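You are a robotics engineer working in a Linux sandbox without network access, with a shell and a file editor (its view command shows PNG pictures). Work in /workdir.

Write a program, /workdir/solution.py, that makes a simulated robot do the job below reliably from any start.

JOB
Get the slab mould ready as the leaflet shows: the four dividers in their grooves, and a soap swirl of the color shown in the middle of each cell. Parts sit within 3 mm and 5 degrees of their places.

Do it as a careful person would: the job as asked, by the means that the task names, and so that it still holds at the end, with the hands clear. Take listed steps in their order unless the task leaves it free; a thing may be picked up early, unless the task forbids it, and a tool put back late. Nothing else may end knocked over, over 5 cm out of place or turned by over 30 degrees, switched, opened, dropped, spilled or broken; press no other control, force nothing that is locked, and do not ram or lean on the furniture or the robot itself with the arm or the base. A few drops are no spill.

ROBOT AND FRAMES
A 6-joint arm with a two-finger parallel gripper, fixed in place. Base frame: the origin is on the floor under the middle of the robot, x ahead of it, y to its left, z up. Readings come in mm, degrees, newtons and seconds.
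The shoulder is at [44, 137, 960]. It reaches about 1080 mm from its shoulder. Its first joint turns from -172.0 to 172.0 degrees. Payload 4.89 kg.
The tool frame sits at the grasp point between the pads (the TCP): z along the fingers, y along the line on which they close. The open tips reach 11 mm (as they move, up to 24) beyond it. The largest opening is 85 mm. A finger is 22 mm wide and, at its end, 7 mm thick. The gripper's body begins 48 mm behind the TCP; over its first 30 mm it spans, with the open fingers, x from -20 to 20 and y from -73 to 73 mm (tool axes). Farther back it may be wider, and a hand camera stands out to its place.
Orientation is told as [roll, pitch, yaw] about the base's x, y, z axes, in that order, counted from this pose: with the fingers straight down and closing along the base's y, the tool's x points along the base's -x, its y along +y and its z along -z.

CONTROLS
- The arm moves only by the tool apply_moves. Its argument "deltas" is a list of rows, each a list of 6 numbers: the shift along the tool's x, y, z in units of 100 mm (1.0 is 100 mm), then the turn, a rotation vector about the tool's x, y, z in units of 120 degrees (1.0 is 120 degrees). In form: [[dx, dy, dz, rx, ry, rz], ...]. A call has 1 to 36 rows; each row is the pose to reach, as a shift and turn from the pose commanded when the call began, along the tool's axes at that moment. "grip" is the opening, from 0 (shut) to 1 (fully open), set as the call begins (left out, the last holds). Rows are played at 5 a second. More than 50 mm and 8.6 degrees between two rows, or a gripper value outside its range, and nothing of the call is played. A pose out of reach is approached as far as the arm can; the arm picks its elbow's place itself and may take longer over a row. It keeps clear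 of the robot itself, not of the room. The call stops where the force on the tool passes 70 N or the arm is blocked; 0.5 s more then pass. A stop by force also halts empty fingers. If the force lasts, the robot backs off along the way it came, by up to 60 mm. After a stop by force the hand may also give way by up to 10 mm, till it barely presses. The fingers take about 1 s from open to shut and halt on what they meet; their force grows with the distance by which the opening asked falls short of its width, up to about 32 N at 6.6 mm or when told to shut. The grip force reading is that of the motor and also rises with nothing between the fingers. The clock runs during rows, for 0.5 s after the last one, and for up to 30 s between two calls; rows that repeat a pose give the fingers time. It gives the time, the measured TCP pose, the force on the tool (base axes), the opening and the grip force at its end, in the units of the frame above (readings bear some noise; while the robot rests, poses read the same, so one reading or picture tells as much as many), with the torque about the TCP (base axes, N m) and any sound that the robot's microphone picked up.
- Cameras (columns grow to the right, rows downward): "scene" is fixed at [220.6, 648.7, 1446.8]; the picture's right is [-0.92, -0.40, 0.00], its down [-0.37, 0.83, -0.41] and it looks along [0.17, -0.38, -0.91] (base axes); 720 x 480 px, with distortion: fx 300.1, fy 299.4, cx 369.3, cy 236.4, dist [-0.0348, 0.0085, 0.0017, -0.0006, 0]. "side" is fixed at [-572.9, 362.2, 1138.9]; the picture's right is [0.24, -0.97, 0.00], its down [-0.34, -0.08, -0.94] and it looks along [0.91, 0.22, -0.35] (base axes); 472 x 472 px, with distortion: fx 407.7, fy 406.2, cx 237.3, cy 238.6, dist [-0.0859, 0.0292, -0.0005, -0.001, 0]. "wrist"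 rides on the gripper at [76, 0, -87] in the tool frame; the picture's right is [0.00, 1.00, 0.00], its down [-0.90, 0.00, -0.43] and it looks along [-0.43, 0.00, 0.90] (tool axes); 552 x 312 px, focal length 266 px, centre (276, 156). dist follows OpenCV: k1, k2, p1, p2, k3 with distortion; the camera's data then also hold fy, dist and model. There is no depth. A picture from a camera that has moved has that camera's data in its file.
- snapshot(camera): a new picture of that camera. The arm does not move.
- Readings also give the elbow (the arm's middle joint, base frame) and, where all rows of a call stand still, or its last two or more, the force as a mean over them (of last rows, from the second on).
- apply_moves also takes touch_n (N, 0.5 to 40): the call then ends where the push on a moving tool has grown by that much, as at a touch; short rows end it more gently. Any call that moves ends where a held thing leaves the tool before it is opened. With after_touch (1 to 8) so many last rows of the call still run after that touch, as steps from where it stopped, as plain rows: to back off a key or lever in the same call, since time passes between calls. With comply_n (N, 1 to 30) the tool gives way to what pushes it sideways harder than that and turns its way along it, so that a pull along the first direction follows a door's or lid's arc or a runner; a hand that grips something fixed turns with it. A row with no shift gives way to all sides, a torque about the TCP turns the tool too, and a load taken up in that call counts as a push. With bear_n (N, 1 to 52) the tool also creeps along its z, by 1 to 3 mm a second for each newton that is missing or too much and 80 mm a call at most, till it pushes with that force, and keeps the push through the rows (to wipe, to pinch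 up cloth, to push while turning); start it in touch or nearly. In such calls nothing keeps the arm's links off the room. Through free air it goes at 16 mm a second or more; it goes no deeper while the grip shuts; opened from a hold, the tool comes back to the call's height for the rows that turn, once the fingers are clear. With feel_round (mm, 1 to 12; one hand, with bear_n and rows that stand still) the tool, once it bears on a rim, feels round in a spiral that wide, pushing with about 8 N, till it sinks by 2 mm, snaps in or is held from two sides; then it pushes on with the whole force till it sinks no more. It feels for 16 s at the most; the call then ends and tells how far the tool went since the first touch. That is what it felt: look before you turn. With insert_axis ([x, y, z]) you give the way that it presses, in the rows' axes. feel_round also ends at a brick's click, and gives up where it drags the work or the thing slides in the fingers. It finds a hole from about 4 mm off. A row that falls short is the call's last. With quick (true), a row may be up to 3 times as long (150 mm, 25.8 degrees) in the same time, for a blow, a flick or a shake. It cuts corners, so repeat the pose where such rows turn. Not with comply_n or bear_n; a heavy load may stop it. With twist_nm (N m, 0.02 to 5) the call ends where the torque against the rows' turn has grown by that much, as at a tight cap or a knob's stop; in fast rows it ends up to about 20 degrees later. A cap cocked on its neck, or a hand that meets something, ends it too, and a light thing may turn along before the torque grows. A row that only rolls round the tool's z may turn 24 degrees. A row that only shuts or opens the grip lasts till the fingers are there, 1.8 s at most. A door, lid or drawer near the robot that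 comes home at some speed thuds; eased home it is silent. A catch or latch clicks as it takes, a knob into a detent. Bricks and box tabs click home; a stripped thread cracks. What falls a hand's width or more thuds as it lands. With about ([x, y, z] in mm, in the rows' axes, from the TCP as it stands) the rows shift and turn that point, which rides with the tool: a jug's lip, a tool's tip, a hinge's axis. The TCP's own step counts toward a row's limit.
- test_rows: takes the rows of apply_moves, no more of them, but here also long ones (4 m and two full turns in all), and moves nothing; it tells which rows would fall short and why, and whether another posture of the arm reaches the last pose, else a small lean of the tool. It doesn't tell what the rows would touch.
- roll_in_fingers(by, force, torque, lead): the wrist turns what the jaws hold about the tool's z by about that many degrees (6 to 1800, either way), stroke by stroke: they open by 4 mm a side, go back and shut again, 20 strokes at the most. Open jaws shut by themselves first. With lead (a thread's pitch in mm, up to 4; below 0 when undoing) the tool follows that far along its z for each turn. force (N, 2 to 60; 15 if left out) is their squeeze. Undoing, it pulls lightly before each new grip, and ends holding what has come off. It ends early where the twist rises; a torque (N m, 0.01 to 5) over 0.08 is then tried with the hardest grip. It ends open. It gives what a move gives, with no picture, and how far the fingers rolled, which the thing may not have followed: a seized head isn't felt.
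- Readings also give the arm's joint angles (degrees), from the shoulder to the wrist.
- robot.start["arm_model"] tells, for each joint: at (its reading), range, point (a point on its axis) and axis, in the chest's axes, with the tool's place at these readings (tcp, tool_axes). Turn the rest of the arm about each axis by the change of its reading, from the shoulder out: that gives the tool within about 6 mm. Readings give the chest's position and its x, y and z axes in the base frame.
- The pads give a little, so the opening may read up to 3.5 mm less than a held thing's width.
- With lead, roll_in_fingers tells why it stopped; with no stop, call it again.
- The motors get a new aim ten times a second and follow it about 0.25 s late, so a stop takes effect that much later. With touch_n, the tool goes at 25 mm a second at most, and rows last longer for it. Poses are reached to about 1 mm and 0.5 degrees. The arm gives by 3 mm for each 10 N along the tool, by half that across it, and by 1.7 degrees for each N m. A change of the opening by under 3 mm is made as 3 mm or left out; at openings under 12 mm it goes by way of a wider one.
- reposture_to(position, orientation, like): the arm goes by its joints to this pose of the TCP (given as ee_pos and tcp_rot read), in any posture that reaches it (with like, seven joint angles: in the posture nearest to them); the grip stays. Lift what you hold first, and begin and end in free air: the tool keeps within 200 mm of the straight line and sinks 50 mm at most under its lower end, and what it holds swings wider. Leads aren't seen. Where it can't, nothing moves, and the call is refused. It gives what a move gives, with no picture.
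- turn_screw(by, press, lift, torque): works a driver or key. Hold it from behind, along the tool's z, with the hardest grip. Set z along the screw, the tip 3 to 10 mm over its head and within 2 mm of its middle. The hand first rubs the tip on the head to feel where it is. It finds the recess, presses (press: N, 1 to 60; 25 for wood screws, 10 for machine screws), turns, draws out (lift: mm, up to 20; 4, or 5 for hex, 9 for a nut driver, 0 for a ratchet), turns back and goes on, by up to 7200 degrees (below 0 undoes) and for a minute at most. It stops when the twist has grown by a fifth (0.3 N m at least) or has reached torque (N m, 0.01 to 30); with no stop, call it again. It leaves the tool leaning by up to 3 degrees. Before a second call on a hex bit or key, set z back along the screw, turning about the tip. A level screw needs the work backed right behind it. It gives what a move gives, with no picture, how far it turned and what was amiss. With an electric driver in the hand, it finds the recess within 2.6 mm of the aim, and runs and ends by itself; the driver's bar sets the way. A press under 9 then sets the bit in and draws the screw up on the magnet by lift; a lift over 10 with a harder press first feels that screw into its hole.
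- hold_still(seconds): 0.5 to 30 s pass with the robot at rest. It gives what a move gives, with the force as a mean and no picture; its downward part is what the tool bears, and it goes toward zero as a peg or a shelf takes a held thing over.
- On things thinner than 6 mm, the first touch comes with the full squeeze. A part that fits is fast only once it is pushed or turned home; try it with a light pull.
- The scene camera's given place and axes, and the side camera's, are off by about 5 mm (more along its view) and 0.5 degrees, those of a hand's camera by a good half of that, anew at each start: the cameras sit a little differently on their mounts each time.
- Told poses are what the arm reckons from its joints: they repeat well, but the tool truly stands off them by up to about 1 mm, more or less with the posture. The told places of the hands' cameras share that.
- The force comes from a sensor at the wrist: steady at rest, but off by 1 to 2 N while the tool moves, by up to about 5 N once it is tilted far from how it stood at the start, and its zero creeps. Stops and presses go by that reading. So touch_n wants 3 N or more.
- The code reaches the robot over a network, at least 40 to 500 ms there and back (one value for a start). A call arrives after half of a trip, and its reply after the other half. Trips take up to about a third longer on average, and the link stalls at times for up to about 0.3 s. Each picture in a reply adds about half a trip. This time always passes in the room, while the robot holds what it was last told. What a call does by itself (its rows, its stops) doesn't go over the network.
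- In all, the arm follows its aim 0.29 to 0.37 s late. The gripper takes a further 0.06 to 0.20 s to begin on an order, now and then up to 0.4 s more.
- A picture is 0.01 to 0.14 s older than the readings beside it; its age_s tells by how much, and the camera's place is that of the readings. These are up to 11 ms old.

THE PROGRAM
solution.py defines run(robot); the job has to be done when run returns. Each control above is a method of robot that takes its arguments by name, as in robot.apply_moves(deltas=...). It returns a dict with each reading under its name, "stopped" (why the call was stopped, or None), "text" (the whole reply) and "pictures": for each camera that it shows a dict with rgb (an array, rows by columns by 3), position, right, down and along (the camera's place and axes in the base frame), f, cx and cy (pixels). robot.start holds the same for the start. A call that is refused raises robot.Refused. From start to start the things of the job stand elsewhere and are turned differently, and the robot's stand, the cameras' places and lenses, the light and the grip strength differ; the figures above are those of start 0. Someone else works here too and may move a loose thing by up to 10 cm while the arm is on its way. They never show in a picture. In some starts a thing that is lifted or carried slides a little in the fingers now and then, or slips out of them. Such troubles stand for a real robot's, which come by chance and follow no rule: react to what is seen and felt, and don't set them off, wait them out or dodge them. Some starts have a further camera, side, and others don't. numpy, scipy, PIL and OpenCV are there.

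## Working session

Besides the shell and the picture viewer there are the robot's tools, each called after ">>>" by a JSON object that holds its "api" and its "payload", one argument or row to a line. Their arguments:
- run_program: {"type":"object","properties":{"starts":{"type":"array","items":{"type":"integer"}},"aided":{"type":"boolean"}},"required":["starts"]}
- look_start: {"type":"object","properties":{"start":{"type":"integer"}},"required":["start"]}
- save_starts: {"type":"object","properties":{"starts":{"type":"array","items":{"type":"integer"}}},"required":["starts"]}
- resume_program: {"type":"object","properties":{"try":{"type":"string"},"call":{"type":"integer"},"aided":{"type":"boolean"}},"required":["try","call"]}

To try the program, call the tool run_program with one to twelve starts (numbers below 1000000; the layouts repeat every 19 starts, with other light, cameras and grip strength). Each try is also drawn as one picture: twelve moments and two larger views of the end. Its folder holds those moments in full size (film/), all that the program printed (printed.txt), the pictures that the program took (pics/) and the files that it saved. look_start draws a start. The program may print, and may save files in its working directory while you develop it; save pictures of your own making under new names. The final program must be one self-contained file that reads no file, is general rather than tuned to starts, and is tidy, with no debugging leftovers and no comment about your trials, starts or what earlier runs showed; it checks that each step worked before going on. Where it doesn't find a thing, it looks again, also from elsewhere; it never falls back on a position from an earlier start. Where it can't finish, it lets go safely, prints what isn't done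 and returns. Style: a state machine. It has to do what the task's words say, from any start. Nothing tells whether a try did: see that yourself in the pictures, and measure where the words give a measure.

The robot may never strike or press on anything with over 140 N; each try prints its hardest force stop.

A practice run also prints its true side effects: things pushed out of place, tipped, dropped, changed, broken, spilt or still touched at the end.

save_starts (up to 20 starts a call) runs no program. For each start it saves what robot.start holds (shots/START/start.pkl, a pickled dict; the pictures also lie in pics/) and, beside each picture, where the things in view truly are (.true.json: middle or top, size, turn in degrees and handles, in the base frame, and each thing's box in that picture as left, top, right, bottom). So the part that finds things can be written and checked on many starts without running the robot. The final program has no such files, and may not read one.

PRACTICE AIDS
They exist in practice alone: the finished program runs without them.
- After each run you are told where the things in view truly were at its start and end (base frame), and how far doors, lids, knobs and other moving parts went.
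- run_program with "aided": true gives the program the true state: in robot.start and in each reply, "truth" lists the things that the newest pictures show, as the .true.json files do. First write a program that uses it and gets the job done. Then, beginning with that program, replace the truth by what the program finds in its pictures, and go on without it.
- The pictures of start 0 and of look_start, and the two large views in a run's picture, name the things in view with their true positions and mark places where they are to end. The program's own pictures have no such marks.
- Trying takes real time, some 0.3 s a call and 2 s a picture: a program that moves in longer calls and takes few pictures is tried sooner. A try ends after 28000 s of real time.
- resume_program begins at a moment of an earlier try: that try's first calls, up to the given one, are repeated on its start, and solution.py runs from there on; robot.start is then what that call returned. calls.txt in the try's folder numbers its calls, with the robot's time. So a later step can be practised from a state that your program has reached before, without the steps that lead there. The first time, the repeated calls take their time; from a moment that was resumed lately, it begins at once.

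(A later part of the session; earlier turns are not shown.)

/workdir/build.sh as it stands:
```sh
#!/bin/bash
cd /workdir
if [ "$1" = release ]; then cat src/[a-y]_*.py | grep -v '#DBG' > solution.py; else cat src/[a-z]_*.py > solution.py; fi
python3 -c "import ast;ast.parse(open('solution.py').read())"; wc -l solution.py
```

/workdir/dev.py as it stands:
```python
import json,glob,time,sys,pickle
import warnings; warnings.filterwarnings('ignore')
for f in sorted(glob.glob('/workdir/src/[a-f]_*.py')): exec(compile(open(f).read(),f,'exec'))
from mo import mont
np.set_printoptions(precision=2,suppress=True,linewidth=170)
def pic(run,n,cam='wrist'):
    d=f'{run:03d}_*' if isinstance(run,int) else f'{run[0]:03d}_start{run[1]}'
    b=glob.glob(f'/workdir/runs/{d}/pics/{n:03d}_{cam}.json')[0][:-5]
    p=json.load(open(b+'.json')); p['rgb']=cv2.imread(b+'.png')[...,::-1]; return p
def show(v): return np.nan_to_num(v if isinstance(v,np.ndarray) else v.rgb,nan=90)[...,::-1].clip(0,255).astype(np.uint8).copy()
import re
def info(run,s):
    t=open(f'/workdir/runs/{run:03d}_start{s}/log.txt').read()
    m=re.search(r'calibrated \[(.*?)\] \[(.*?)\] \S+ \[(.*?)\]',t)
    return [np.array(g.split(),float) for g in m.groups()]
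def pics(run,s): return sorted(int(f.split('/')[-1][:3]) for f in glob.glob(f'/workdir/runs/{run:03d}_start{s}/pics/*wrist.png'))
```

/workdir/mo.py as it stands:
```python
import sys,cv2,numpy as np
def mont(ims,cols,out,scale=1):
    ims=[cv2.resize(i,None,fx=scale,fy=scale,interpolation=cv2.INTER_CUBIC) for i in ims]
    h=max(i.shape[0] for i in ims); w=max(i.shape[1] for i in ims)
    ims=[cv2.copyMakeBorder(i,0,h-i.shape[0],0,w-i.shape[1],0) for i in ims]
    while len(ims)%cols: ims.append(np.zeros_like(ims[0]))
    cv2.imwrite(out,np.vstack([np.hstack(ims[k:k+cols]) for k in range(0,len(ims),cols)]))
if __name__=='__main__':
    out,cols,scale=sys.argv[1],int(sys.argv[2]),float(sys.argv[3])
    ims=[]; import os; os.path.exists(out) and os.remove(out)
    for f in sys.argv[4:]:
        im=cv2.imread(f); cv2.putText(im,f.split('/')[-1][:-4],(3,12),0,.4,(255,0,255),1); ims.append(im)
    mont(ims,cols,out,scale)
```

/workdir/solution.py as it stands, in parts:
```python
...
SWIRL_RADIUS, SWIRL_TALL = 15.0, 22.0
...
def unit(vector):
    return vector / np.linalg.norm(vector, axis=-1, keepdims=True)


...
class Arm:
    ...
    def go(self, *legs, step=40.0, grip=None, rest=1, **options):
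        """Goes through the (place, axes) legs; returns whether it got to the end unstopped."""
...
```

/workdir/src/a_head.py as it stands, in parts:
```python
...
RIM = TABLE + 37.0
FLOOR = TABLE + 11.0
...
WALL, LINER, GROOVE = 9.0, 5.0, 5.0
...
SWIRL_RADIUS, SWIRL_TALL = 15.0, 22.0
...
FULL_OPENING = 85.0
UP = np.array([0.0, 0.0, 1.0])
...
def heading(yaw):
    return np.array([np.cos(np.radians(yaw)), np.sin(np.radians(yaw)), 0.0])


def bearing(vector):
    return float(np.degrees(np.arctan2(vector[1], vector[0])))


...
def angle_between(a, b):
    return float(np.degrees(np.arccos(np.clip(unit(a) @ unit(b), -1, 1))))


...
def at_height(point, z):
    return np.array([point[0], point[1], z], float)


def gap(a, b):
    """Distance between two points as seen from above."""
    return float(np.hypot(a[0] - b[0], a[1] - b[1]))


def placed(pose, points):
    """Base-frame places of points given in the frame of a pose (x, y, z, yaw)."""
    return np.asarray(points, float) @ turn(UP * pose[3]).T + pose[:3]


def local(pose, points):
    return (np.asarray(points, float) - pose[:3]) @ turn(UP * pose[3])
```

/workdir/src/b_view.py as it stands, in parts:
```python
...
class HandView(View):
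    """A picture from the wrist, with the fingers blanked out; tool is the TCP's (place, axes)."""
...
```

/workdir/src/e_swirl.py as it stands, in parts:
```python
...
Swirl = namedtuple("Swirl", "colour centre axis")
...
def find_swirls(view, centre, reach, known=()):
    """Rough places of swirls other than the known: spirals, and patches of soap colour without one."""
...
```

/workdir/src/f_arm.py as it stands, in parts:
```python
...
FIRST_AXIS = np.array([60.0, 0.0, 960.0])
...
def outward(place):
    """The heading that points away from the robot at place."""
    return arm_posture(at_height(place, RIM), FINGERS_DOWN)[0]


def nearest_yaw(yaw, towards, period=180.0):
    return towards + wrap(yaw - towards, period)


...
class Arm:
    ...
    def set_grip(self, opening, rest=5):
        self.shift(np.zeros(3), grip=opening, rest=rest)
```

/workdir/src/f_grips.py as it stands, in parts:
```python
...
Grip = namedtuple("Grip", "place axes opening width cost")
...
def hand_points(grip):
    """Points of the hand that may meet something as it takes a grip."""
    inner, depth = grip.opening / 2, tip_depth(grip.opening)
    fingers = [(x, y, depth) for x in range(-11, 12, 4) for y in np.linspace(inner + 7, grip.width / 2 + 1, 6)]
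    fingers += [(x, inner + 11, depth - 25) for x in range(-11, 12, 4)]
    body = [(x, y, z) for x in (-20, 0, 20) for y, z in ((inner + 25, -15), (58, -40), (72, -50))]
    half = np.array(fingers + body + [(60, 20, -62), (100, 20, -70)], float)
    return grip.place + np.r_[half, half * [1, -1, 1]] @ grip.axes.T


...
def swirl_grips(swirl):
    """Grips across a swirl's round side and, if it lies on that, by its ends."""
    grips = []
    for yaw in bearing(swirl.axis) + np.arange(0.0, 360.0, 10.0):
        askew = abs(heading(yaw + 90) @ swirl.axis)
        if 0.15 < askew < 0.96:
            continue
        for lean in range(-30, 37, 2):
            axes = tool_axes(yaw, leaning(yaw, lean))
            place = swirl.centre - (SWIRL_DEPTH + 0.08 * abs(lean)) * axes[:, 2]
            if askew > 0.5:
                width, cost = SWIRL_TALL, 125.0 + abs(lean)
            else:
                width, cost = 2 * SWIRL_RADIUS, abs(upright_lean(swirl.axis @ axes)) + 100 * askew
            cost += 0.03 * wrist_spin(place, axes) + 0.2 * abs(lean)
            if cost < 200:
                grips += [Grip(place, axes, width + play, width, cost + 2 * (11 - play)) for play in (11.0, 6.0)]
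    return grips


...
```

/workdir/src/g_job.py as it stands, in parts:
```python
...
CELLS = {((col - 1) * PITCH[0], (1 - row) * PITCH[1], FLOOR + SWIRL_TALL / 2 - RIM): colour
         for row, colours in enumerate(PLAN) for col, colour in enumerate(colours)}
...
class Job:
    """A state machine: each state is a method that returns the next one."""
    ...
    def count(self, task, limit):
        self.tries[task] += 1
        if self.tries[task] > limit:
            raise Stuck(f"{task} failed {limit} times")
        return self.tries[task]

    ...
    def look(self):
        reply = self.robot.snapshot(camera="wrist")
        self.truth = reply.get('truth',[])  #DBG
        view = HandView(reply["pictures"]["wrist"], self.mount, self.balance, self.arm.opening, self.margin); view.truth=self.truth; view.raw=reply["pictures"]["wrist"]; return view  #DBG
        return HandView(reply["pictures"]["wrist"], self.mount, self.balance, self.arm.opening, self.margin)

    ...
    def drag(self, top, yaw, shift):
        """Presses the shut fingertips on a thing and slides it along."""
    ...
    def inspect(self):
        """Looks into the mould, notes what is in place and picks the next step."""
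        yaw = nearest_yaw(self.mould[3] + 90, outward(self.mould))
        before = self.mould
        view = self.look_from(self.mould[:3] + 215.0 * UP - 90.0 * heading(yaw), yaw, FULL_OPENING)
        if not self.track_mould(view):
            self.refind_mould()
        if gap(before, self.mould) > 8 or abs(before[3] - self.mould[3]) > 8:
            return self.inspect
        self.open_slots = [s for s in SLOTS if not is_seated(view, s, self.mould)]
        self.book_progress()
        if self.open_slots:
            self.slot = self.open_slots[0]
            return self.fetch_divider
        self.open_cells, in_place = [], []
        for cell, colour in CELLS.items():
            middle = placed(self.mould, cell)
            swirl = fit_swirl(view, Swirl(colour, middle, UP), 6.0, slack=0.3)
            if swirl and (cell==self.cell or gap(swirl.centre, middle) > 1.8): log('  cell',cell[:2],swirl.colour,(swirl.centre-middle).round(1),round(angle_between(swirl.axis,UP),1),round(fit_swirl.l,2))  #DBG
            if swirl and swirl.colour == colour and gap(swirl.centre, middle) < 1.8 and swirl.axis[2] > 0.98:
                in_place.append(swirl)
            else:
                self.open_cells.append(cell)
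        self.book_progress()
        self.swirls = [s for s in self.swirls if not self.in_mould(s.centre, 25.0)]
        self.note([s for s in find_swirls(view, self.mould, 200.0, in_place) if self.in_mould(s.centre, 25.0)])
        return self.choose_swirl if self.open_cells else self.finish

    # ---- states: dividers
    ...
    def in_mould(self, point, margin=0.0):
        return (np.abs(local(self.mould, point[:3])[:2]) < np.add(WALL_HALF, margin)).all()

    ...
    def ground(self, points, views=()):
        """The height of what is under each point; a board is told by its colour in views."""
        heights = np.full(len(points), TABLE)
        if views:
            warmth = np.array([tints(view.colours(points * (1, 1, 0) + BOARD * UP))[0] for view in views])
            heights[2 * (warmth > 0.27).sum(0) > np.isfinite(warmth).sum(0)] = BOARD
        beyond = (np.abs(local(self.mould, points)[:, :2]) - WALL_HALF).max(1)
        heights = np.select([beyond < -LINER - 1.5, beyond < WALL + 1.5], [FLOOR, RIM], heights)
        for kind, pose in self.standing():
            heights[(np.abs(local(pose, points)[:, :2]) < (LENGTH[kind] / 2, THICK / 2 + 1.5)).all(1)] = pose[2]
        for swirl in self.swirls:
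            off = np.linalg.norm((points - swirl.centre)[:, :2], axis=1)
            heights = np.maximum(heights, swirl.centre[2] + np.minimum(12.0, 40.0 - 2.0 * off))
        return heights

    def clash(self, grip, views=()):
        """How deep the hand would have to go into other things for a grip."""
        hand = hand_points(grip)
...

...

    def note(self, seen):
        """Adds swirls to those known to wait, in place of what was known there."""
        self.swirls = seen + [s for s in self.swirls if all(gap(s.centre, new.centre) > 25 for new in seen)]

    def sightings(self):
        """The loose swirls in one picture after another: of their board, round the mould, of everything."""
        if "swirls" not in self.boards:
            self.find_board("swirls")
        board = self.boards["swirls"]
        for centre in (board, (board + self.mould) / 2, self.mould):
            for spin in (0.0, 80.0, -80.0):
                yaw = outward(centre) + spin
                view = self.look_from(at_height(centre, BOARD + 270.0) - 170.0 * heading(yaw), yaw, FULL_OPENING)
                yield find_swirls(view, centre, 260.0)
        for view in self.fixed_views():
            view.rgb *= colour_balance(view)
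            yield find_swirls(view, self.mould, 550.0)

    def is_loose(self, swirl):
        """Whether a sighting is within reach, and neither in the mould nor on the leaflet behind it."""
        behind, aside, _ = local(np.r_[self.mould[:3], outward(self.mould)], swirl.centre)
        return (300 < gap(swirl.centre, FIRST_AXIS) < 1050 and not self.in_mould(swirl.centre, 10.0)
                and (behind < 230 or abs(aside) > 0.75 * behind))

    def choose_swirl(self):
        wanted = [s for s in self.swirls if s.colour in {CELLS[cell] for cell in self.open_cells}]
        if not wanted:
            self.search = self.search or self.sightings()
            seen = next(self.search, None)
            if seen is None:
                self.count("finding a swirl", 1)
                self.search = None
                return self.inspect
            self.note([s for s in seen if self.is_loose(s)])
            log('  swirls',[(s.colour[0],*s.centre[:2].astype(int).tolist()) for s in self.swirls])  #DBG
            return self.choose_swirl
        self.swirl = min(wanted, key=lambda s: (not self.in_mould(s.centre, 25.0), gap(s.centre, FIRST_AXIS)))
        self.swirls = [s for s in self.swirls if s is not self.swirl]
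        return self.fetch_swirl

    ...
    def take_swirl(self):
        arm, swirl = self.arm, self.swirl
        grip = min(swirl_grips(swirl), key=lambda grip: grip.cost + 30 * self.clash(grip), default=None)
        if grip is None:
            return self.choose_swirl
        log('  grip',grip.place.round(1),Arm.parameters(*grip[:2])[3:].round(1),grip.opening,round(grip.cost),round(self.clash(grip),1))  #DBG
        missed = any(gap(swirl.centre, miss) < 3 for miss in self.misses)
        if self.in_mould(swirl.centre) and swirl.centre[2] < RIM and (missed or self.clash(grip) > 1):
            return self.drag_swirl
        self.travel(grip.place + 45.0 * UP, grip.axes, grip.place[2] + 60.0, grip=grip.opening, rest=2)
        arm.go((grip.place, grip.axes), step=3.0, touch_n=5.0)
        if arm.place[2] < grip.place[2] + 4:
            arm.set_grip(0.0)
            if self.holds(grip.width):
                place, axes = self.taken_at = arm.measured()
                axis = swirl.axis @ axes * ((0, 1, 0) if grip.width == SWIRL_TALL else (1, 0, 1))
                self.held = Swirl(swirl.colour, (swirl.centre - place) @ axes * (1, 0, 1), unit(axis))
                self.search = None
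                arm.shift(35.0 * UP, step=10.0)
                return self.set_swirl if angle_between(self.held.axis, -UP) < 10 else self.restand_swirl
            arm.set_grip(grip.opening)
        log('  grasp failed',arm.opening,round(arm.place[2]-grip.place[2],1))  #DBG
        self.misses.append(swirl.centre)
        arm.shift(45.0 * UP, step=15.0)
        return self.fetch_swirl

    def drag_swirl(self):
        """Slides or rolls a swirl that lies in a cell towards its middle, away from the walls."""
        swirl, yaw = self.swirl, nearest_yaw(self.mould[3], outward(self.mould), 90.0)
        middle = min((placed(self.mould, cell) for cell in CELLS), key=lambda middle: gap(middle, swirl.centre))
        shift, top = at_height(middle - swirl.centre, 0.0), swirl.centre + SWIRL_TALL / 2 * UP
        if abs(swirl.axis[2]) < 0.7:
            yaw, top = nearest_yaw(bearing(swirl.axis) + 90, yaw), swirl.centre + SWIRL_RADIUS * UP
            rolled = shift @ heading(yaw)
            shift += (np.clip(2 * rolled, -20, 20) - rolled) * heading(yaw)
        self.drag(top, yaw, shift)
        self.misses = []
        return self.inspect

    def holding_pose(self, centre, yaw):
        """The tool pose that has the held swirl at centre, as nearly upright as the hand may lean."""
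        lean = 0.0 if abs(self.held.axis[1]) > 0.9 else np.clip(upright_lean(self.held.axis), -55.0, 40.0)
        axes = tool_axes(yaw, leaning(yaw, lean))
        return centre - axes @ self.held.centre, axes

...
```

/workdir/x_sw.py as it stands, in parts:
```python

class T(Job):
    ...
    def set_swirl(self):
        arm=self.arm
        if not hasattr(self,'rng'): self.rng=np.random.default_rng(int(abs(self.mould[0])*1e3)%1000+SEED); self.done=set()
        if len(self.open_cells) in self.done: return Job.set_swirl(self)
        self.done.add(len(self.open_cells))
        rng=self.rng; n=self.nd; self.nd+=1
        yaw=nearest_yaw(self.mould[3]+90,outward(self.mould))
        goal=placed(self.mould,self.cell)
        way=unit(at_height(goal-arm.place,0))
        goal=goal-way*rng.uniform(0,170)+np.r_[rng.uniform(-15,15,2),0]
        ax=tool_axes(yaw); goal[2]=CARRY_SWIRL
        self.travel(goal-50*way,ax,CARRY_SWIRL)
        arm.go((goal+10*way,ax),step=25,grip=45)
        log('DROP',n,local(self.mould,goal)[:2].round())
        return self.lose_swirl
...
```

```bash
cd /workdir; sed -n '/^DROP 0/,$p' runs/015_start9/log.txt | grep -v -E "^STATE|in hand|standing|  cell" | sed 's/array//g; s/  */ /g' | cut -c1-150 | head -90; grep -B6 "lowering failed" runs/015_start13/log.txt | cut -c1-170
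```

```text
DROP 0 [132. -20.]
 LOST swirl [429.4 574.9 832. ]
 swirl ('yellow', ([571.5, 518.6, 756.7]), 0.5) [('y', [570.0, 518.0, 757.0], 0)]
 grip [571.5 518.6 774.7] [ 0. 0. 0. 37.3] 41.0 1 0.0
 lowered [-0.1 0. -0.2] 29.5
 swirl ('red', ([484. , 547.6, 751.4]), 0.3) [('r', [483.0, 547.0, 751.0], 0)]
 grip [484. 547.6 769.4] [ 0. 0. 0. 44.8] 41.0 1 0.0
DROP 1 [135. -26.]
 LOST swirl [431.7 567.8 831.9]
 swirl ('red', ([659.1, 465.5, 756.8]), 0.3) [('r', [657.0, 465.0, 757.0], 0)]
 grip [659.1 465.5 774.8] [ 0. 0. 0. 26.9] 41.0 1 0.0
 lowered [ 0.1 0. -0.4] 29.5
 swirl ('green', ([551. , 599.1, 756.2]), 0.3) [('g', [549.0, 598.0, 757.0], 0)]
 grip [551. 599.1 774.2] [ 0. 0. 0. 43.4] 41.0 0 0.0
DROP 2 [65. 56.]
 LOST swirl [357.8 645.2 832. ]
 swirl ('red', ([490.3, 551.8, 751.1]), 0.6) [('r', [489.0, 551.0, 751.0], 0)]
 grip [490.3 551.8 769.1] [ 0. 0. 0. 35.7] 41.0 1 0.0
 lowered [0.2 0.1 0.2] 29.5
 swirl ('yellow', ([641.6, 538.2, 756.4]), 0.4) [('y', [640.0, 538.0, 757.0], 0)]
 grip [641.6 538.2 774.4] [ 0. 0. 0. 32.6] 41.0 1 0.0
DROP 3 [98. 37.]
 LOST swirl [390.7 627.6 831.8]
 swirl ('green', ([621. , 617.3, 756.5]), 0.2) [('g', [619.0, 617.0, 757.0], 0)]
 grip [621. 617.3 774.5] [ 0. 0. 0. 35.4] 41.0 0 0.0
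 lowered [-0. 0.1 27.2] 29.5
 lowering failed
 lowered [-0. -0. 26.7] 29.5
 lowering failed
 restand [587.8 428.7 760. ] [-0.1 0.3 0. 27.8]
 lowered [ 0. 0.1 -3.6] 29.5
 swirl ('green', ([354.4, 652. , 769.6]), 89.9) [('g', [354.0, 652.0, 766.0], 90)]
 grip [354.4 652. 787.6] [0. 0. 0. 4.8] 33.0 127 12.6
 drag [354.4 652. 784.6] [20.6 -5.7 0. ] -3.8
 swirl ('green', ([365.5, 653.4, 768.1]), 89.9) [('g', [365.0, 654.0, 766.0], 90)]
 grip [365.5 653.4 786.1] [ 0. 0. 0. 13.3] 33.0 126 14.1
 drag [365.5 653.4 783.1] [20.4 -6.4 0. ] -2.2
 swirl ('green', ([379.8, 654.6, 767.8]), 90.7) [('g', [379.0, 655.0, 766.0], 90)]
 grip [379.4 666.9 784.7] [-36. -1.1 0. -88.2] 41.0 66 0.0
 grasp failed 41.6 9.6
 swirl ('green', ([379.7, 654.9, 768.1]), 92.5) [('g', [379.0, 655.0, 766.0], 90)]
 grip [379.4 667.1 785. ] [-36. -1.1 0. -88.3] 41.0 68 0.0
 drag [379.7 654.9 783.1] [-8.2 -8.4 0. ] -2.6
 swirl ('green', ([376.6, 655.3, 767.8]), 91.3) [('g', [376.0, 656.0, 766.0], 90)]
 grip [375.9 667.6 784.7] [-35.9 -2.2 0. -86.6] 41.0 67 0.0
 grasp failed 40.9 7.1
 swirl ('green', ([376.8, 655.9, 768.1]), 89.0) [('g', [376.0, 656.0, 766.0], 90)]
 grip [376.3 668.1 785. ] [-36. -1.4 0. -87.7] 41.0 65 0.0
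 drag [376.8 655.9 783.1] [-2.5 -9.3 0. ] -2.2
 swirl ('green', ([385.6, 656.6, 767.9]), 91.3) [('g', [385.0, 657.0, 766.0], 90)]
 grip [385.6 656.6 785.9] [ 0. 0. 0. -88.1] 41.0 96 13.7
 drag [385.6 656.6 782.9] [-19.5 -10.4 0. ] -2.3
 MOULD MOVED [304.9 583. 777.2 2.9] [304.8 582. 776.1 2.8]
 swirl ('green', ([378.8, 656.9, 767.9]), 91.1) [('g', [378.0, 657.0, 766.0], 90)]
 grip [378.3 669.2 784.8] [-36. -1.3 0. -87.9] 41.0 67 0.0
 grasp failed 41.2 9.3
 swirl ('green', ([378.6, 657.4, 768.2]), 91.3) [('g', [378.0, 657.0, 766.0], 90)]
 grip [378.3 669.6 785.1] [-36. -1. 0. -88.4] 41.0 67 0.0
 drag [378.6 657.4 783.2] [ -6.1 -10.8 0. ] -2.8
 swirl ('green', ([371.2, 657.4, 767.5]), 91.3) [('g', [370.0, 658.0, 766.0], 90)]
 grip [370.6 669.6 784.4] [-36. -1.6 0. -87.5] 36.0 77 0.0
 grasp failed 36.0 4.4
 swirl ('green', ([371. , 658.4, 768.1]), 85.5) [('g', [370.0, 658.0, 766.0], 90)]
 grip [370.4 670.7 785. ] [-36. -1.7 0. -87.3] 36.0 71 0.0
 drag [371. 658.4 783.1] [ 9.2 -11.8 0. ] -2.6
 swirl ('green', ([376.6, 659.2, 767.7]), 89.9) [('g', [375.0, 659.0, 766.0], 90)]
 grip [376. 671.4 784.6] [-36. -1.8 0. -87.1] 41.0 66 0.0
 grasp failed 41.2 7.5
 swirl ('green', ([376.6, 659.9, 768.1]), 95.7) [('g', [375.0, 659.0, 766.0], 90)]
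 grip [377. 647.6 785. ] [36. 1.1 0. 91.8] 41.0 68 0.0
 drag [376.6 659.9 783.1] [ -1.9 -13.4 0. ] -2.5
 swirl ('green', ([378.5, 660.7, 767.3]), 89.9) [('g', [377.0, 661.0, 766.0], 90)]
 grip [377.8 672.9 784.2] [-35.9 -2. 0. -86.8] 41.0 66 0.0
 grasp failed 40.9 9.9
 swirl ('green', ([378.1, 661.3, 767.5]), 86.1) [('g', [377.0, 661.0, 766.0], 90)]
 grip [377.4 673.6 784.4] [-36. -1.8 0. -87.1] 41.0 62 0.0
 drag [378.1 661.3 782.5] [ -5.1 -15.2 0. ] -1.9
 swirl ('green', ([370. , 661.8, 766.9]), 90.4) [('g', [369.0, 662.0, 766.0], 90)]
 grip [370. 661.8 784.9] [ 0. 0. 0. -84.7] 41.0 95 3.7
 drag [370. 661.8 781.9] [ 10.1 -14.6 0. ] -1.2
 swirl ('green', ([375.4, 662.6, 766.6]), 89.8) [('g', [375.0, 663.0, 766.0], 90)]
 grip [374.5 674.9 783.5] [-35.9 -2.9 0. -85.5] 41.0 65 0.0
 grasp failed 41.2 12.5
 swirl ('green', ([375.3, 663. , 766.9]), 88.7) [('g', [375.0, 663.0, 766.0], 90)]
 grip [374.5 675.3 783.7] [-35.9 -2.2 0. -86.4] 41.0 64 0.0
 drag [375.3 663. 781.9] [ -0.4 -16.5 0. ] -1.4
 MOULD MOVED [304.8 583.3 777. 2.9] [304.6 582.2 775.9 2.8]
 swirl ('green', ([375.9, 662.6, 766.8]), 91.4) [('g', [375.0, 663.0, 766.0], 90)]
 grip [375.4 674.9 783.7] [-36. -1.6 0. -87.5] 41.0 67 0.0
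 grasp failed 41.2 11.5
  swirl ('yellow', array([736.8, 454.6, 755.6]), 1.1) [('y', [736.0, 454.0, 757.0], 0)]
STATE take_swirl 696.8
  grip [736.8 454.6 773.6] [ 0.   0.   0.  23.3] 41.0 2 0.0
STATE set_swirl 710.4
  in hand [-0.   0.  18.3] (array([-0.2,  0.3, 18.4]), 1.5) 30.0 [(array([ 0.7,  0.1, 16.9]), 0)]
  lowered [-0.   0.1 20.4] 30.0
  lowering failed
STATE set_swirl 722.6
  in hand [-0.   0.  18.3] (array([-0.2,  0.3, 18.4]), 1.6) 30.0 [(array([ 0.4,  0.2, 16.4]), 0)]
  lowered [-0.  -0.  20.3] 30.0
  lowering failed
```

```bash
cd /workdir; cat > t2.py <<'E'
from dev import *
ims=[]
for s,k in ((9,(10,11)),(13,(15,16,17,18))):
    mount,mould,bal=info(15,s); L=[]
    for n in pics(15,s):
        p=pic((15,s),n)
        if abs(p['position'][2]-RIM-215)<3 and abs(gap(p['position'],mould)-90)<5: L.append(n)
    print(s,L)
    for j in k:
        v=HandView(pic((15,s),L[j]),mount,bal,85,4); ims.append(show(v))
mont(ims,3,'v/a.png',.9)
E
python3 t2.py; grep -c "STATE inspect" runs/015_start13/log.txt; grep -E "STATE inspect|DROP|lowering" runs/015_start13/log.txt | cut -c1-14 | tr '\n' ' '
```

```text
9 [17, 57, 86, 114, 140, 155, 177, 189, 211, 223, 241, 253, 280, 295, 337, 363, 379, 406, 432, 459, 485, 500, 526, 552, 578, 604, 629, 655]
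13 [19, 57, 87, 120, 144, 170, 189, 202, 220, 248, 260, 278, 290, 309, 333, 367, 379, 394, 431, 442, 469, 480, 504, 541, 552, 580]
26
STATE inspect  STATE inspect  STATE inspect  STATE inspect  STATE inspect  DROP 0 [  5. 1 STATE inspect  STATE inspect  DROP 1 [  6. 1 STATE inspect  STATE inspect  STATE inspect  DROP 2 [ 43. 1 STATE inspect  STATE inspect  DROP 3 [ 82. 1 STATE inspect  STATE inspect  STATE inspect    lowering fai   lowering fai STATE inspect  DROP 4 [ 77. - STATE inspect  STATE inspect  STATE inspect  DROP 5 [78. 37 STATE inspect  STATE inspect  DROP 6 [-14. - STATE inspect  STATE inspect  STATE inspect  DROP 7 [-86.   STATE inspect  STATE inspect  
```

View /workdir/v/a.png

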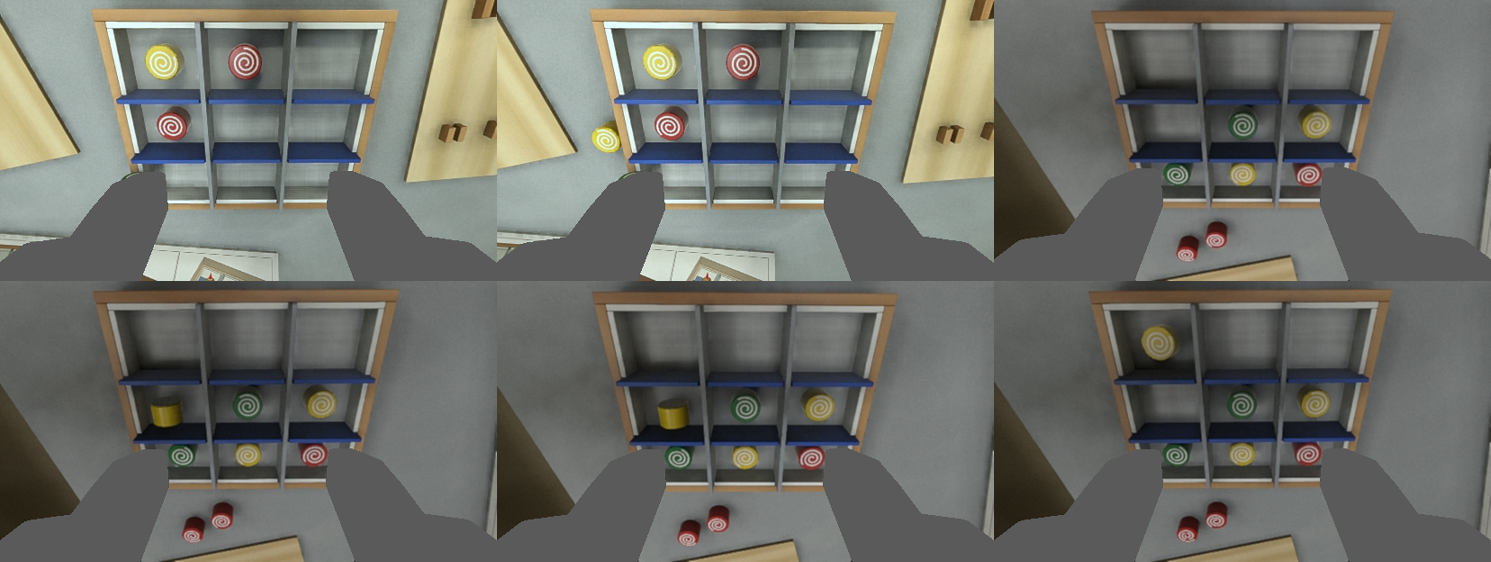

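```bash
cd /workdir; python3 - <<'E'
p='src/f_grips.py'; s=open(p).read()
s=s.replace("""    fingers += [(x, inner + 11, depth - 25) for x in range(-11, 12, 4)]
""","""    fingers += [(x, y, depth - up) for up in range(6, 37, 6) for x in (-11, 0, 11)
                for y in (inner, inner + 7 + up ** 2 / 150)]
""")
s=s.replace("""            if cost < 200:
                grips += [Grip(place, axes, width + play, width, cost + 2 * (11 - play)) for play in (11.0, 6.0)]
""","""            if cost < 200:
                grips += [Grip(place + off * axes[:, 0], axes, width + play, width, cost + 2 * (11 - play + abs(off)))
                          for play in (11.0, 5.0) for off in ((0.0, -4.0, 4.0) if lean == 0 else (0.0,))]
""")
open(p,'w').write(s)
p='src/g_job.py'; s=open(p).read()
s=s.replace("self.mould[:3] + 215.0 * UP - 90.0 * heading(yaw), yaw, FULL_OPENING)","self.mould[:3] + 230.0 * UP - 90.0 * heading(yaw), yaw, FULL_OPENING)")
s=s.replace("""        self.note([s for s in find_swirls(view, self.mould, 200.0, in_place) if self.in_mould(s.centre, 25.0)])
        return self.choose_swirl if self.open_cells else self.finish
""","""        if len(self.swirls) < len(self.open_cells):
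            self.note(find_swirls(view, self.mould, 200.0, in_place), mould_too=True)
            self.arm.set_grip(0.0)
            self.note(find_swirls(self.look(), self.mould, 200.0, in_place), mould_too=True)
        return self.choose_swirl if self.open_cells else self.finish
""")
s=s.replace("""        if len(self.swirls) < len(self.open_cells):
            self.note(find_swirls(view, self.mould, 200.0, in_place), mould_too=True)
""","""        self.note(find_swirls(view, self.mould, 200.0, in_place), mould_too=True)
        if len(self.swirls) < len(self.open_cells):
""")
a=s.index("    def note(self, seen):"); b=s.index("    def sightings(self):")
s=s[:a]+'''    def note(self, seen, mould_too=False):
        """Adds swirls to those known to wait, but none out of reach or on the leaflet behind the mould."""
        for swirl in seen:
            behind, aside, _ = local(np.r_[self.mould[:3], outward(self.mould)], swirl.centre)
            if (300 < gap(swirl.centre, FIRST_AXIS) < 1050 and (behind < 230 or abs(aside) > 0.75 * behind)
                    and (mould_too or not self.in_mould(swirl.centre, 10.0))):
                self.swirls = [s for s in self.swirls if gap(s.centre, swirl.centre) > 25] + [swirl]

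'''+s[b:]
a=s.index("    def is_loose(self"); b=s.index("    def choose_swirl")
s=s[:a]+s[b:]
s=s.replace("self.note([s for s in seen if self.is_loose(s)])","self.note(seen)")
s=s.replace("""        grip = min(swirl_grips(swirl), key=lambda grip: grip.cost + 30 * self.clash(grip), default=None)
        if grip is None:
""","""        in_cell = self.in_mould(swirl.centre) and swirl.centre[2] < RIM
        if in_cell and abs(swirl.axis[2]) < 0.25:
            swirl = swirl._replace(centre=at_height(swirl.centre, FLOOR + SWIRL_RADIUS))
        grip = min(swirl_grips(swirl), default=None, key=lambda grip: (
            grip.cost + 30 * self.clash(grip) + in_cell * angle_between(grip.axes[:, 2], -UP)))
        if grip is None:
""")
s=s.replace("        if self.in_mould(swirl.centre) and swirl.centre[2] < RIM and (missed or","        if in_cell and (missed or")
s=s.replace("""            yaw, top = nearest_yaw(bearing(swirl.axis) + 90, yaw), swirl.centre + SWIRL_RADIUS * UP
            rolled = shift @ heading(yaw)
            shift += (np.clip(2 * rolled, -20, 20) - rolled) * heading(yaw)
""","""            yaw = nearest_yaw(bearing(swirl.axis) + 90, yaw)
            shift = np.clip(2 * shift @ heading(yaw), -18, 18) * heading(yaw)
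            top = swirl.centre + SWIRL_RADIUS * UP - 0.1 * shift
""")
s=s.replace("beyond < -LINER - 1.5, beyond < WALL + 1.5","beyond < -LINER - 1, beyond < WALL + 1").replace("THICK / 2 + 1.5)","THICK / 2 + 1)")
open(p,'w').write(s)
E
cat > t3.py <<'E'
# offline: which on-side / upright poses in a cell have a clash-free grip?
from dev import *
exec(open('src/g_job.py').read()); 
log=lambda *a:0
j=Job.__new__(Job); j.mould=np.array([400,500,RIM,50.]); j.racked=[]; j.open_slots=[]; j.swirls=[]
rng=np.random.default_rng(0); t0=time.time()
for k in range(24):
    a=rng.choice([0,90,rng.uniform(0,180),rng.uniform(0,180)]); ax=heading(a); r=heading(a+90)
    hu=11*abs(ax[0])+15*abs(r[0]); hv=11*abs(ax[1])+15*abs(r[1])
    du,dv=np.clip(rng.uniform(-1.6,1.6,2),-1,1)*(35-hu,28-hv)
    s=Swirl('red',placed(j.mould,(du,dv,-11)),heading(a+50))
    g=min(swirl_grips(s),key=lambda g:g.cost+30*j.clash(g)+angle_between(g.axes[:,2],-UP))
    print(round(a),round(du),round(dv),'|',g.width,g.opening,round(angle_between(g.axes[:,2],-UP)),'clash',round(j.clash(g)),'roll to',round(-np.array([du,dv,0])@r))
print((time.time()-t0)/24)
E
python3 t3.py
```

```text
90 -20 17 | 30.0 41.0 0 clash 30 roll to -20
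0 18 2 | 30.0 35.0 30 clash 22 roll to -2
168 21 -11 | 30.0 41.0 0 clash 30 roll to -7
0 24 2 | 30.0 35.0 30 clash 28 roll to -2
90 -20 9 | 30.0 41.0 0 clash 30 roll to -20
0 -9 13 | 22.0 27.0 0 clash 1 roll to -13
123 10 -4 | 22.0 27.0 14 clash 9 roll to 6
24 2 -6 | 22.0 33.0 0 clash 0 roll to 6
0 -11 3 | 22.0 27.0 28 clash 2 roll to -3
107 -9 -5 | 22.0 27.0 28 clash 7 roll to -10
160 -20 10 | 30.0 41.0 0 clash 30 roll to 3
142 17 -9 | 30.0 35.0 36 clash 27 roll to 3
27 17 -8 | 30.0 41.0 0 clash 30 roll to 15
90 -19 -17 | 30.0 41.0 0 clash 30 roll to -19
54 -16 10 | 22.0 27.0 30 clash 25 roll to -19
66 7 12 | 30.0 35.0 0 clash 24 roll to 1
0 -6 5 | 22.0 33.0 0 clash 0 roll to -5
90 -3 14 | 30.0 41.0 0 clash 0 roll to -3
0 -7 10 | 22.0 33.0 0 clash 0 roll to -10
168 -21 8 | 30.0 41.0 0 clash 30 roll to 3
174 23 12 | 30.0 41.0 0 clash 30 roll to 14
0 24 13 | 22.0 33.0 0 clash 30 roll to -13
90 19 17 | 30.0 41.0 0 clash 30 roll to 19
0 -4 13 | 22.0 33.0 0 clash 0 roll to -13
0.1691578229268392
```

```bash
cd /workdir; python3 - <<'E'
p='src/g_job.py'; s=open(p).read()
a=s.index("    def drag_swirl(self):"); b=s.index("    def holding_pose")
s=s[:a]+'''    def drag_swirl(self):
        """Gets a swirl in a cell off the walls: slides it if it stands, else rolls it or tips it over."""
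        swirl, yaw = self.swirl, nearest_yaw(self.mould[3], outward(self.mould), 90.0)
        middle = min((placed(self.mould, cell) for cell in CELLS), key=lambda middle: gap(middle, swirl.centre))
        shift, top = at_height(middle - swirl.centre, 0.0), swirl.centre + SWIRL_TALL / 2 * UP
        if abs(swirl.axis[2]) < 0.7:
            along, across = heading(bearing(swirl.axis)), heading(bearing(swirl.axis) + 90)
            if self.count("freeing a swirl", 12) % 2 and abs(shift @ across) > 6:
                shift = np.clip(2 * shift @ across, -18, 18) * across
            else:
                shift = np.copysign(32.0, shift @ along) * along
            yaw = nearest_yaw(bearing(across), yaw)
            top = at_height(swirl.centre, FLOOR + 2 * SWIRL_RADIUS) - 2.0 * unit(shift)
        self.drag(top, yaw, shift)
        self.misses = []
        return self.inspect

'''+s[b:]
open(p,'w').write(s)
p='x_sw.py'; s=open(p).read()
s=s.replace("goal=goal-way*rng.uniform(0,170)+np.r_[rng.uniform(-15,15,2),0]","goal=placed(self.mould,(rng.choice([-37,37])+rng.uniform(-10,10),rng.uniform(-80,80),0) if n%2 else (rng.uniform(-100,100),rng.choice([-30,30])+rng.uniform(-10,10),0))")
s=s.replace("arm.go((goal+10*way,ax),step=25,grip=45)","arm.go((goal,ax)); arm.set_grip(45)")
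open(p,'w').write(s)
E
./build.sh; cat x_sw.py >> solution.py
cat > sl.sh <<'E'
#!/bin/bash
# compact swirl log: run start
sed -n '/swirls \[/,$p' /workdir/runs/$1_start$2/log.txt | grep -v -E "^STATE|in hand|standing|  cell|LOST|swirls \[|MOVED" | sed 's/array//g; s/[][(),]/ /g; s/\.[0-9]*//g; s/  */ /g' | cut -c1-110
E
chmod +x sl.sh
```

```text
1889 solution.py
```

>>> {"api": "run_program", "payload": {
  "starts": [9,4],
  "aided": true
}}

```text
start 9: the program ran to its end; ended at 2807 s after 1060 calls; force stops 0; side effects: none; picture: runs/016_start9/film.png
truly, at the start (base frame, mm): slab mould middle [304.0, 583.0, 758.0], turned 3.0 degrees; long divider middle [33.0, 520.0, 766.0], turned 98.0 degrees; short divider middle [-66.0, 506.0, 766.0], turned 98.0 degrees; long divider middle [82.0, 527.0, 766.0], turned 98.0 degrees; short divider middle [-17.0, 513.0, 766.0], turned 98.0 degrees; red soap swirl middle [590.0, 454.0, 757.0], turned -75.0 degrees; yellow soap swirl middle [570.0, 518.0, 757.0], turned -28.0 degrees; green soap swirl middle [549.0, 598.0, 757.0], turned 19.0 degrees; yellow soap swirl middle [640.0, 538.0, 757.0], turned 66.0 degrees; green soap swirl middle [619.0, 617.0, 757.0], turned 113.0 degrees; red soap swirl middle [657.0, 465.0, 757.0], turned 160.0 degrees; green soap swirl middle [700.0, 633.0, 757.0], turned 84.0 degrees; red soap swirl middle [737.0, 495.0, 757.0], turned -160.0 degrees; yellow soap swirl middle [705.0, 561.0, 757.0], turned -59.0 degrees; divider board middle [8.0, 517.0, 749.0], turned 8.0 degrees
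truly, at the end (base frame, mm): slab mould middle [304.0, 583.0, 758.0], turned 3.0 degrees; long divider middle [305.0, 553.0, 771.0], turned 3.0 degrees; short divider middle [267.0, 581.0, 771.0], turned 93.0 degrees; long divider middle [303.0, 613.0, 771.0], turned 3.0 degrees; short divider middle [341.0, 585.0, 771.0], turned 93.0 degrees; red soap swirl middle [378.0, 586.0, 762.0], turned -51.0 degrees; yellow soap swirl middle [380.0, 526.0, 762.0], turned 130.0 degrees; green soap swirl middle [234.0, 520.0, 762.0], turned 111.0 degrees; yellow soap swirl middle [327.0, 526.0, 766.0], turned 3.0 degrees; green soap swirl middle [619.0, 617.0, 757.0], turned 113.0 degrees; red soap swirl middle [298.0, 522.0, 762.0], turned -97.0 degrees; green soap swirl middle [700.0, 633.0, 757.0], turned 84.0 degrees; red soap swirl middle [737.0, 495.0, 757.0], turned -160.0 degrees; yellow soap swirl middle [705.0, 561.0, 757.0], turned -59.0 degrees; divider board middle [9.0, 517.0, 749.0], turned 8.0 degrees; slab mould leaflet middle [463.0, 877.0, 873.0], turned -4.0 degrees
  grasp failed 41.2 11.7
  grasp failed 40.9 10.7
  grasp failed 40.9 -0.0
  grasp failed 40.9 0.0
  grasp failed 40.9 0.1
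  grasp failed 40.9 0.1
Not finished, as fetching a swirl failed 30 times. Still to be put in: 0 dividers, and swirls ['red', 'yellow', 'green', 'yellow', 'green', 'red'].

start 4: the program ran to its end; ended at 1360 s after 641 calls; force stops 0; side effects: none; picture: runs/016_start4/film.png
truly, at the start (base frame, mm): slab mould middle [360.0, 646.0, 758.0], turned -82.0 degrees; long divider middle [48.0, 572.0, 766.0], turned 84.0 degrees; short divider middle [-52.0, 582.0, 766.0], turned 84.0 degrees; long divider middle [97.0, 567.0, 766.0], turned 84.0 degrees; short divider middle [-2.0, 577.0, 766.0], turned 84.0 degrees; red soap swirl middle [564.0, 546.0, 757.0], turned -82.0 degrees; yellow soap swirl middle [553.0, 612.0, 757.0], turned -35.0 degrees; green soap swirl middle [543.0, 694.0, 757.0], turned 12.0 degrees; yellow soap swirl middle [625.0, 622.0, 757.0], turned 59.0 degrees; green soap swirl middle [615.0, 703.0, 757.0], turned 106.0 degrees; red soap swirl middle [632.0, 548.0, 757.0], turned 153.0 degrees; green soap swirl middle [730.0, 704.0, 755.0], turned 116.0 degrees; red soap swirl middle [699.0, 558.0, 757.0], turned -113.0 degrees; yellow soap swirl middle [702.0, 614.0, 757.0], turned -14.0 degrees; divider board middle [23.0, 574.0, 749.0], turned -6.0 degrees
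truly, at the end (base frame, mm): slab mould middle [364.0, 646.0, 758.0], turned -79.0 degrees; long divider middle [334.0, 640.0, 771.0], turned 101.0 degrees; short divider middle [357.0, 682.0, 771.0], turned 11.0 degrees; long divider middle [393.0, 652.0, 771.0], turned 101.0 degrees; short divider middle [371.0, 609.0, 771.0], turned 11.0 degrees; red soap swirl middle [406.0, 674.0, 762.0], turned -70.0 degrees; yellow soap swirl middle [428.0, 654.0, 762.0], turned -10.0 degrees; green soap swirl middle [543.0, 694.0, 757.0], turned 12.0 degrees; yellow soap swirl middle [625.0, 622.0, 757.0], turned 59.0 degrees; green soap swirl middle [615.0, 703.0, 757.0], turned 106.0 degrees; red soap swirl middle [632.0, 548.0, 757.0], turned 153.0 degrees; green soap swirl middle [730.0, 704.0, 755.0], turned 116.0 degrees; red soap swirl middle [699.0, 558.0, 757.0], turned -113.0 degrees; yellow soap swirl middle [702.0, 614.0, 757.0], turned -14.0 degrees; swirl board middle [622.0, 625.0, 743.0], turned 8.0 degrees; slab mould leaflet middle [463.0, 995.0, 873.0], turned -5.0 degrees
  grasp failed 41.2 -0.0
  grasp failed 41.2 0.0
  grasp failed 41.2 0.1
  grasp failed 41.2 0.1
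Not finished, as fetching a swirl failed 30 times. Still to be put in: 0 dividers, and swirls ['red', 'yellow', 'green', 'yellow', 'green', 'red', 'green', 'red', 'yellow'].
```

```bash
cd /workdir; ./sl.sh 016 4 | head -64; echo; ./sl.sh 016 9 | head -150 | cut -c1-70 | paste - - | cut -c1-150
```

```text
 swirl 'red' 591 454 757 0 'r' 590 454 757 0 	 grip 591 454 775 0 0 0 26 41 1 0
DROP 0 -100 25 	 swirl 'red' 222 566 761 180 'r' 222 566 762 180 
 grip 222 571 780 -16 0 0 88 35 212 4	 drag 222 566 772 7 13 0 0
 swirl 'red' 228 574 761 179 'r' 227 574 762 180 	 grip 228 574 779 0 0 0 83 41 181 0
 restand 587 428 760 2 55 0 -2 	 lowered 0 -0 3 30
 swirl 'red' 573 427 755 179 'r' 571 428 757 180 	 grip 561 423 772 14 -33 0 23 41 152 0
 restand 587 428 760 2 55 0 -2 	 lowered 0 0 -0 30
 swirl 'red' 590 431 758 90 'r' 589 431 761 90 	 grip 578 433 775 -5 -35 0 -9 41 63 0
 restand 587 428 760 2 54 0 -2 	 lowered 0 0 -3 29
 swirl 'red' 591 428 757 0 'r' 590 429 757 0 	 grip 591 428 775 0 0 0 24 41 1 0
 lowered -0 -0 -0 30	 swirl 'yellow' 571 518 756 0 'y' 570 518 757 0 
 grip 571 518 774 0 0 0 36 41 1 0	DROP 1 -35 -60 
 swirl 'yellow' 282 520 768 87 'y' 283 521 766 90 	 grip 286 520 784 0 0 0 4 35 108 6
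 drag 280 520 781 31 2 -0 4	 swirl 'yellow' 282 520 768 95 'y' 283 521 766 90 
 grip 286 520 784 0 0 0 184 35 119 6	 drag 280 520 781 31 2 0 4
 swirl 'yellow' 282 520 768 85 'y' 283 521 766 90 	 grip 286 520 784 0 0 0 4 35 107 6
 drag 280 520 781 31 2 -0 3	 swirl 'yellow' 282 520 768 93 'y' 283 521 766 90 
 grip 286 520 784 0 0 0 184 35 118 6	 drag 280 520 781 31 2 0 4
 swirl 'yellow' 282 520 767 94 'y' 282 521 766 90 	 grip 286 520 784 0 0 0 183 35 118 6
 drag 280 520 781 31 2 0 3	 swirl 'yellow' 281 520 768 84 'y' 282 521 766 90 
 grip 285 520 784 0 0 0 3 35 106 6	 drag 280 520 781 31 2 -0 3
 swirl 'yellow' 282 520 767 92 'y' 282 521 766 90 	 grip 286 520 784 0 0 0 183 35 116 6
 drag 280 520 781 31 1 0 4	 swirl 'yellow' 282 520 768 86 'y' 282 521 766 90 
 grip 286 520 784 0 0 0 4 35 108 6	 drag 280 520 781 31 2 -0 3
 swirl 'yellow' 309 521 763 178 'y' 309 522 762 180 	 grip 309 521 781 0 0 0 57 35 191 0
 restand 587 428 760 2 55 0 -2 	 lowered 0 0 5 29
 swirl 'yellow' 580 430 756 27 'y' 572 430 757 180 	 grip 571 434 774 -10 -26 0 -21 41 8 0
 lowered -0 -0 1 29	 swirl 'yellow' 382 514 761 179 'y' 382 514 762 180 
 grip 382 514 779 0 0 0 91 41 182 0	 grasp failed 41 11
 swirl 'yellow' 383 514 761 179 'y' 382 514 762 180 	 grip 383 514 779 0 0 0 88 41 182 0
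 drag 383 514 772 -1 11 0 0	 swirl 'yellow' 382 521 762 179 'y' 382 522 762 180 
 grip 382 521 780 0 0 0 85 41 183 0	 grasp failed 40 10
 swirl 'yellow' 383 522 761 179 'y' 382 522 762 180 	 grip 383 522 779 0 0 0 72 41 182 0
 drag 383 522 772 -1 4 0 0	 swirl 'yellow' 382 525 762 179 'y' 381 525 762 180 
 grip 382 525 780 0 0 0 62 41 183 0	 restand 587 428 760 2 55 0 -2 
 lowered 0 0 3 30	 swirl 'yellow' 575 427 755 179 'y' 573 428 757 180 
 grip 565 420 772 19 -30 0 32 41 152 0	 restand 587 428 760 2 55 0 -2 
 lowered 0 0 -0 29	 swirl 'yellow' 591 428 761 89 'y' 590 429 761 90 
 grip 578 429 778 -1 -36 0 -1 41 62 0	 restand 587 428 760 2 53 0 -2 
 lowered -0 0 -3 29	 swirl 'yellow' 588 429 756 0 'y' 587 429 757 0 
 grip 588 429 774 0 0 0 23 41 1 0	 lowered 0 0 -0 30
 swirl 'red' 659 465 756 0 'r' 657 465 757 0 	 grip 659 465 774 0 0 0 31 41 1 0
DROP 2 54 36 	 swirl 'red' 357 628 766 93 'r' 357 629 766 90 
 grip 357 628 784 0 0 0 -86 41 98 29	 drag 355 628 781 18 1 -0 -0
 swirl 'red' 368 629 765 94 'r' 368 630 766 90 	 grip 368 633 784 0 0 0 -87 35 119 12
 drag 368 627 781 -1 32 0 3	 swirl 'red' 367 654 763 179 'r' 366 654 762 180 
 grip 370 645 781 26 8 0 107 35 172 3	 drag 367 654 774 7 -7 0 -1
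 swirl 'red' 373 649 761 179 'r' 373 649 762 180 	 grip 375 646 780 10 6 0 120 41 172 0
 restand 587 428 760 2 55 0 -2 	 lowered 0 0 4 30
 swirl 'red' 596 428 758 91 'r' 595 428 761 90 	 grip 583 430 775 -5 -35 0 -9 41 64 0
 restand 587 428 760 2 55 0 -2 	 lowered -0 -0 -3 30
 swirl 'red' 591 428 757 0 'r' 590 428 757 0 	 grip 591 428 775 0 0 0 27 41 1 0
 lowered -0 -0 -0 29	 swirl 'green' 550 598 757 0 'g' 549 598 757 0 
 grip 550 598 775 0 0 0 35 41 0 0	DROP 3 -42 -24 
 swirl 'green' 264 555 801 0 'g' 264 555 802 0 	 grip 264 555 819 0 0 0 59 41 1 0
 lowered 0 0 -0 30	 swirl 'yellow' 642 538 756 0 'y' 640 538 757 0 
 grip 642 538 774 0 0 0 31 41 1 0	DROP 4 7 -38 
 swirl 'yellow' 328 539 783 79 'y' 326 539 783 71 	 grip 328 539 801 0 0 0 90 41 80 12
 grasp failed 40 -0	 swirl 'yellow' 328 538 782 76 'y' 326 538 782 70 'r' 305 521 762 0 
 grip 328 538 800 0 0 0 89 41 77 13	 grasp failed 40 0
 swirl 'yellow' 328 537 781 71 'y' 326 538 780 69 'r' 304 521 762 0 	 grip 328 537 799 0 0 0 91 41 73 14
 grasp failed 40 0	 swirl 'yellow' 328 538 781 73 'y' 326 538 780 69 
 grip 328 538 799 0 0 0 91 41 75 14	 grasp failed 40 0
 swirl 'yellow' 326 535 768 54 'y' 325 535 769 53 	 grip 326 535 786 0 0 0 101 41 56 27
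 drag 328 536 781 -17 -3 -0 5	 swirl 'red' 290 515 761 0 'r' 289 515 762 0 
 grip 290 515 779 0 0 0 10 41 2 19	 drag 290 515 772 17 7 0 -0
 swirl 'red' 299 519 761 0 'y' 327 523 766 90 'r' 297 519 762 0 	 grip 301 521 779 0 0 0 46 35 21 12
 drag 299 519 772 8 4 0 0	 swirl 'red' 298 519 761 0 'y' 327 523 766 90 'r' 297 519 762 0 
 grip 301 522 779 0 0 0 48 35 21 12	 drag 298 519 772 8 4 0 0
 swirl 'red' 299 519 761 0 'y' 327 524 766 90 'r' 297 519 762 0 	 grip 301 522 779 0 0 0 47 35 21 13
 drag 299 519 772 8 3 0 0	 swirl 'red' 298 519 761 0 'y' 327 524 766 90 'r' 297 519 762 0 
 grip 301 522 779 0 0 0 53 35 21 12	 drag 298 519 772 8 3 0 -0
 swirl 'red' 298 519 761 0 'y' 327 524 766 90 'r' 298 520 762 0 	 grip 301 522 779 0 0 0 51 35 21 12
 drag 298 519 772 8 3 0 0	 swirl 'red' 298 520 762 0 'y' 327 524 766 90 'r' 298 520 762 0 
 grip 301 523 780 0 0 0 52 35 21 11	 drag 298 520 773 9 2 0 -0
```

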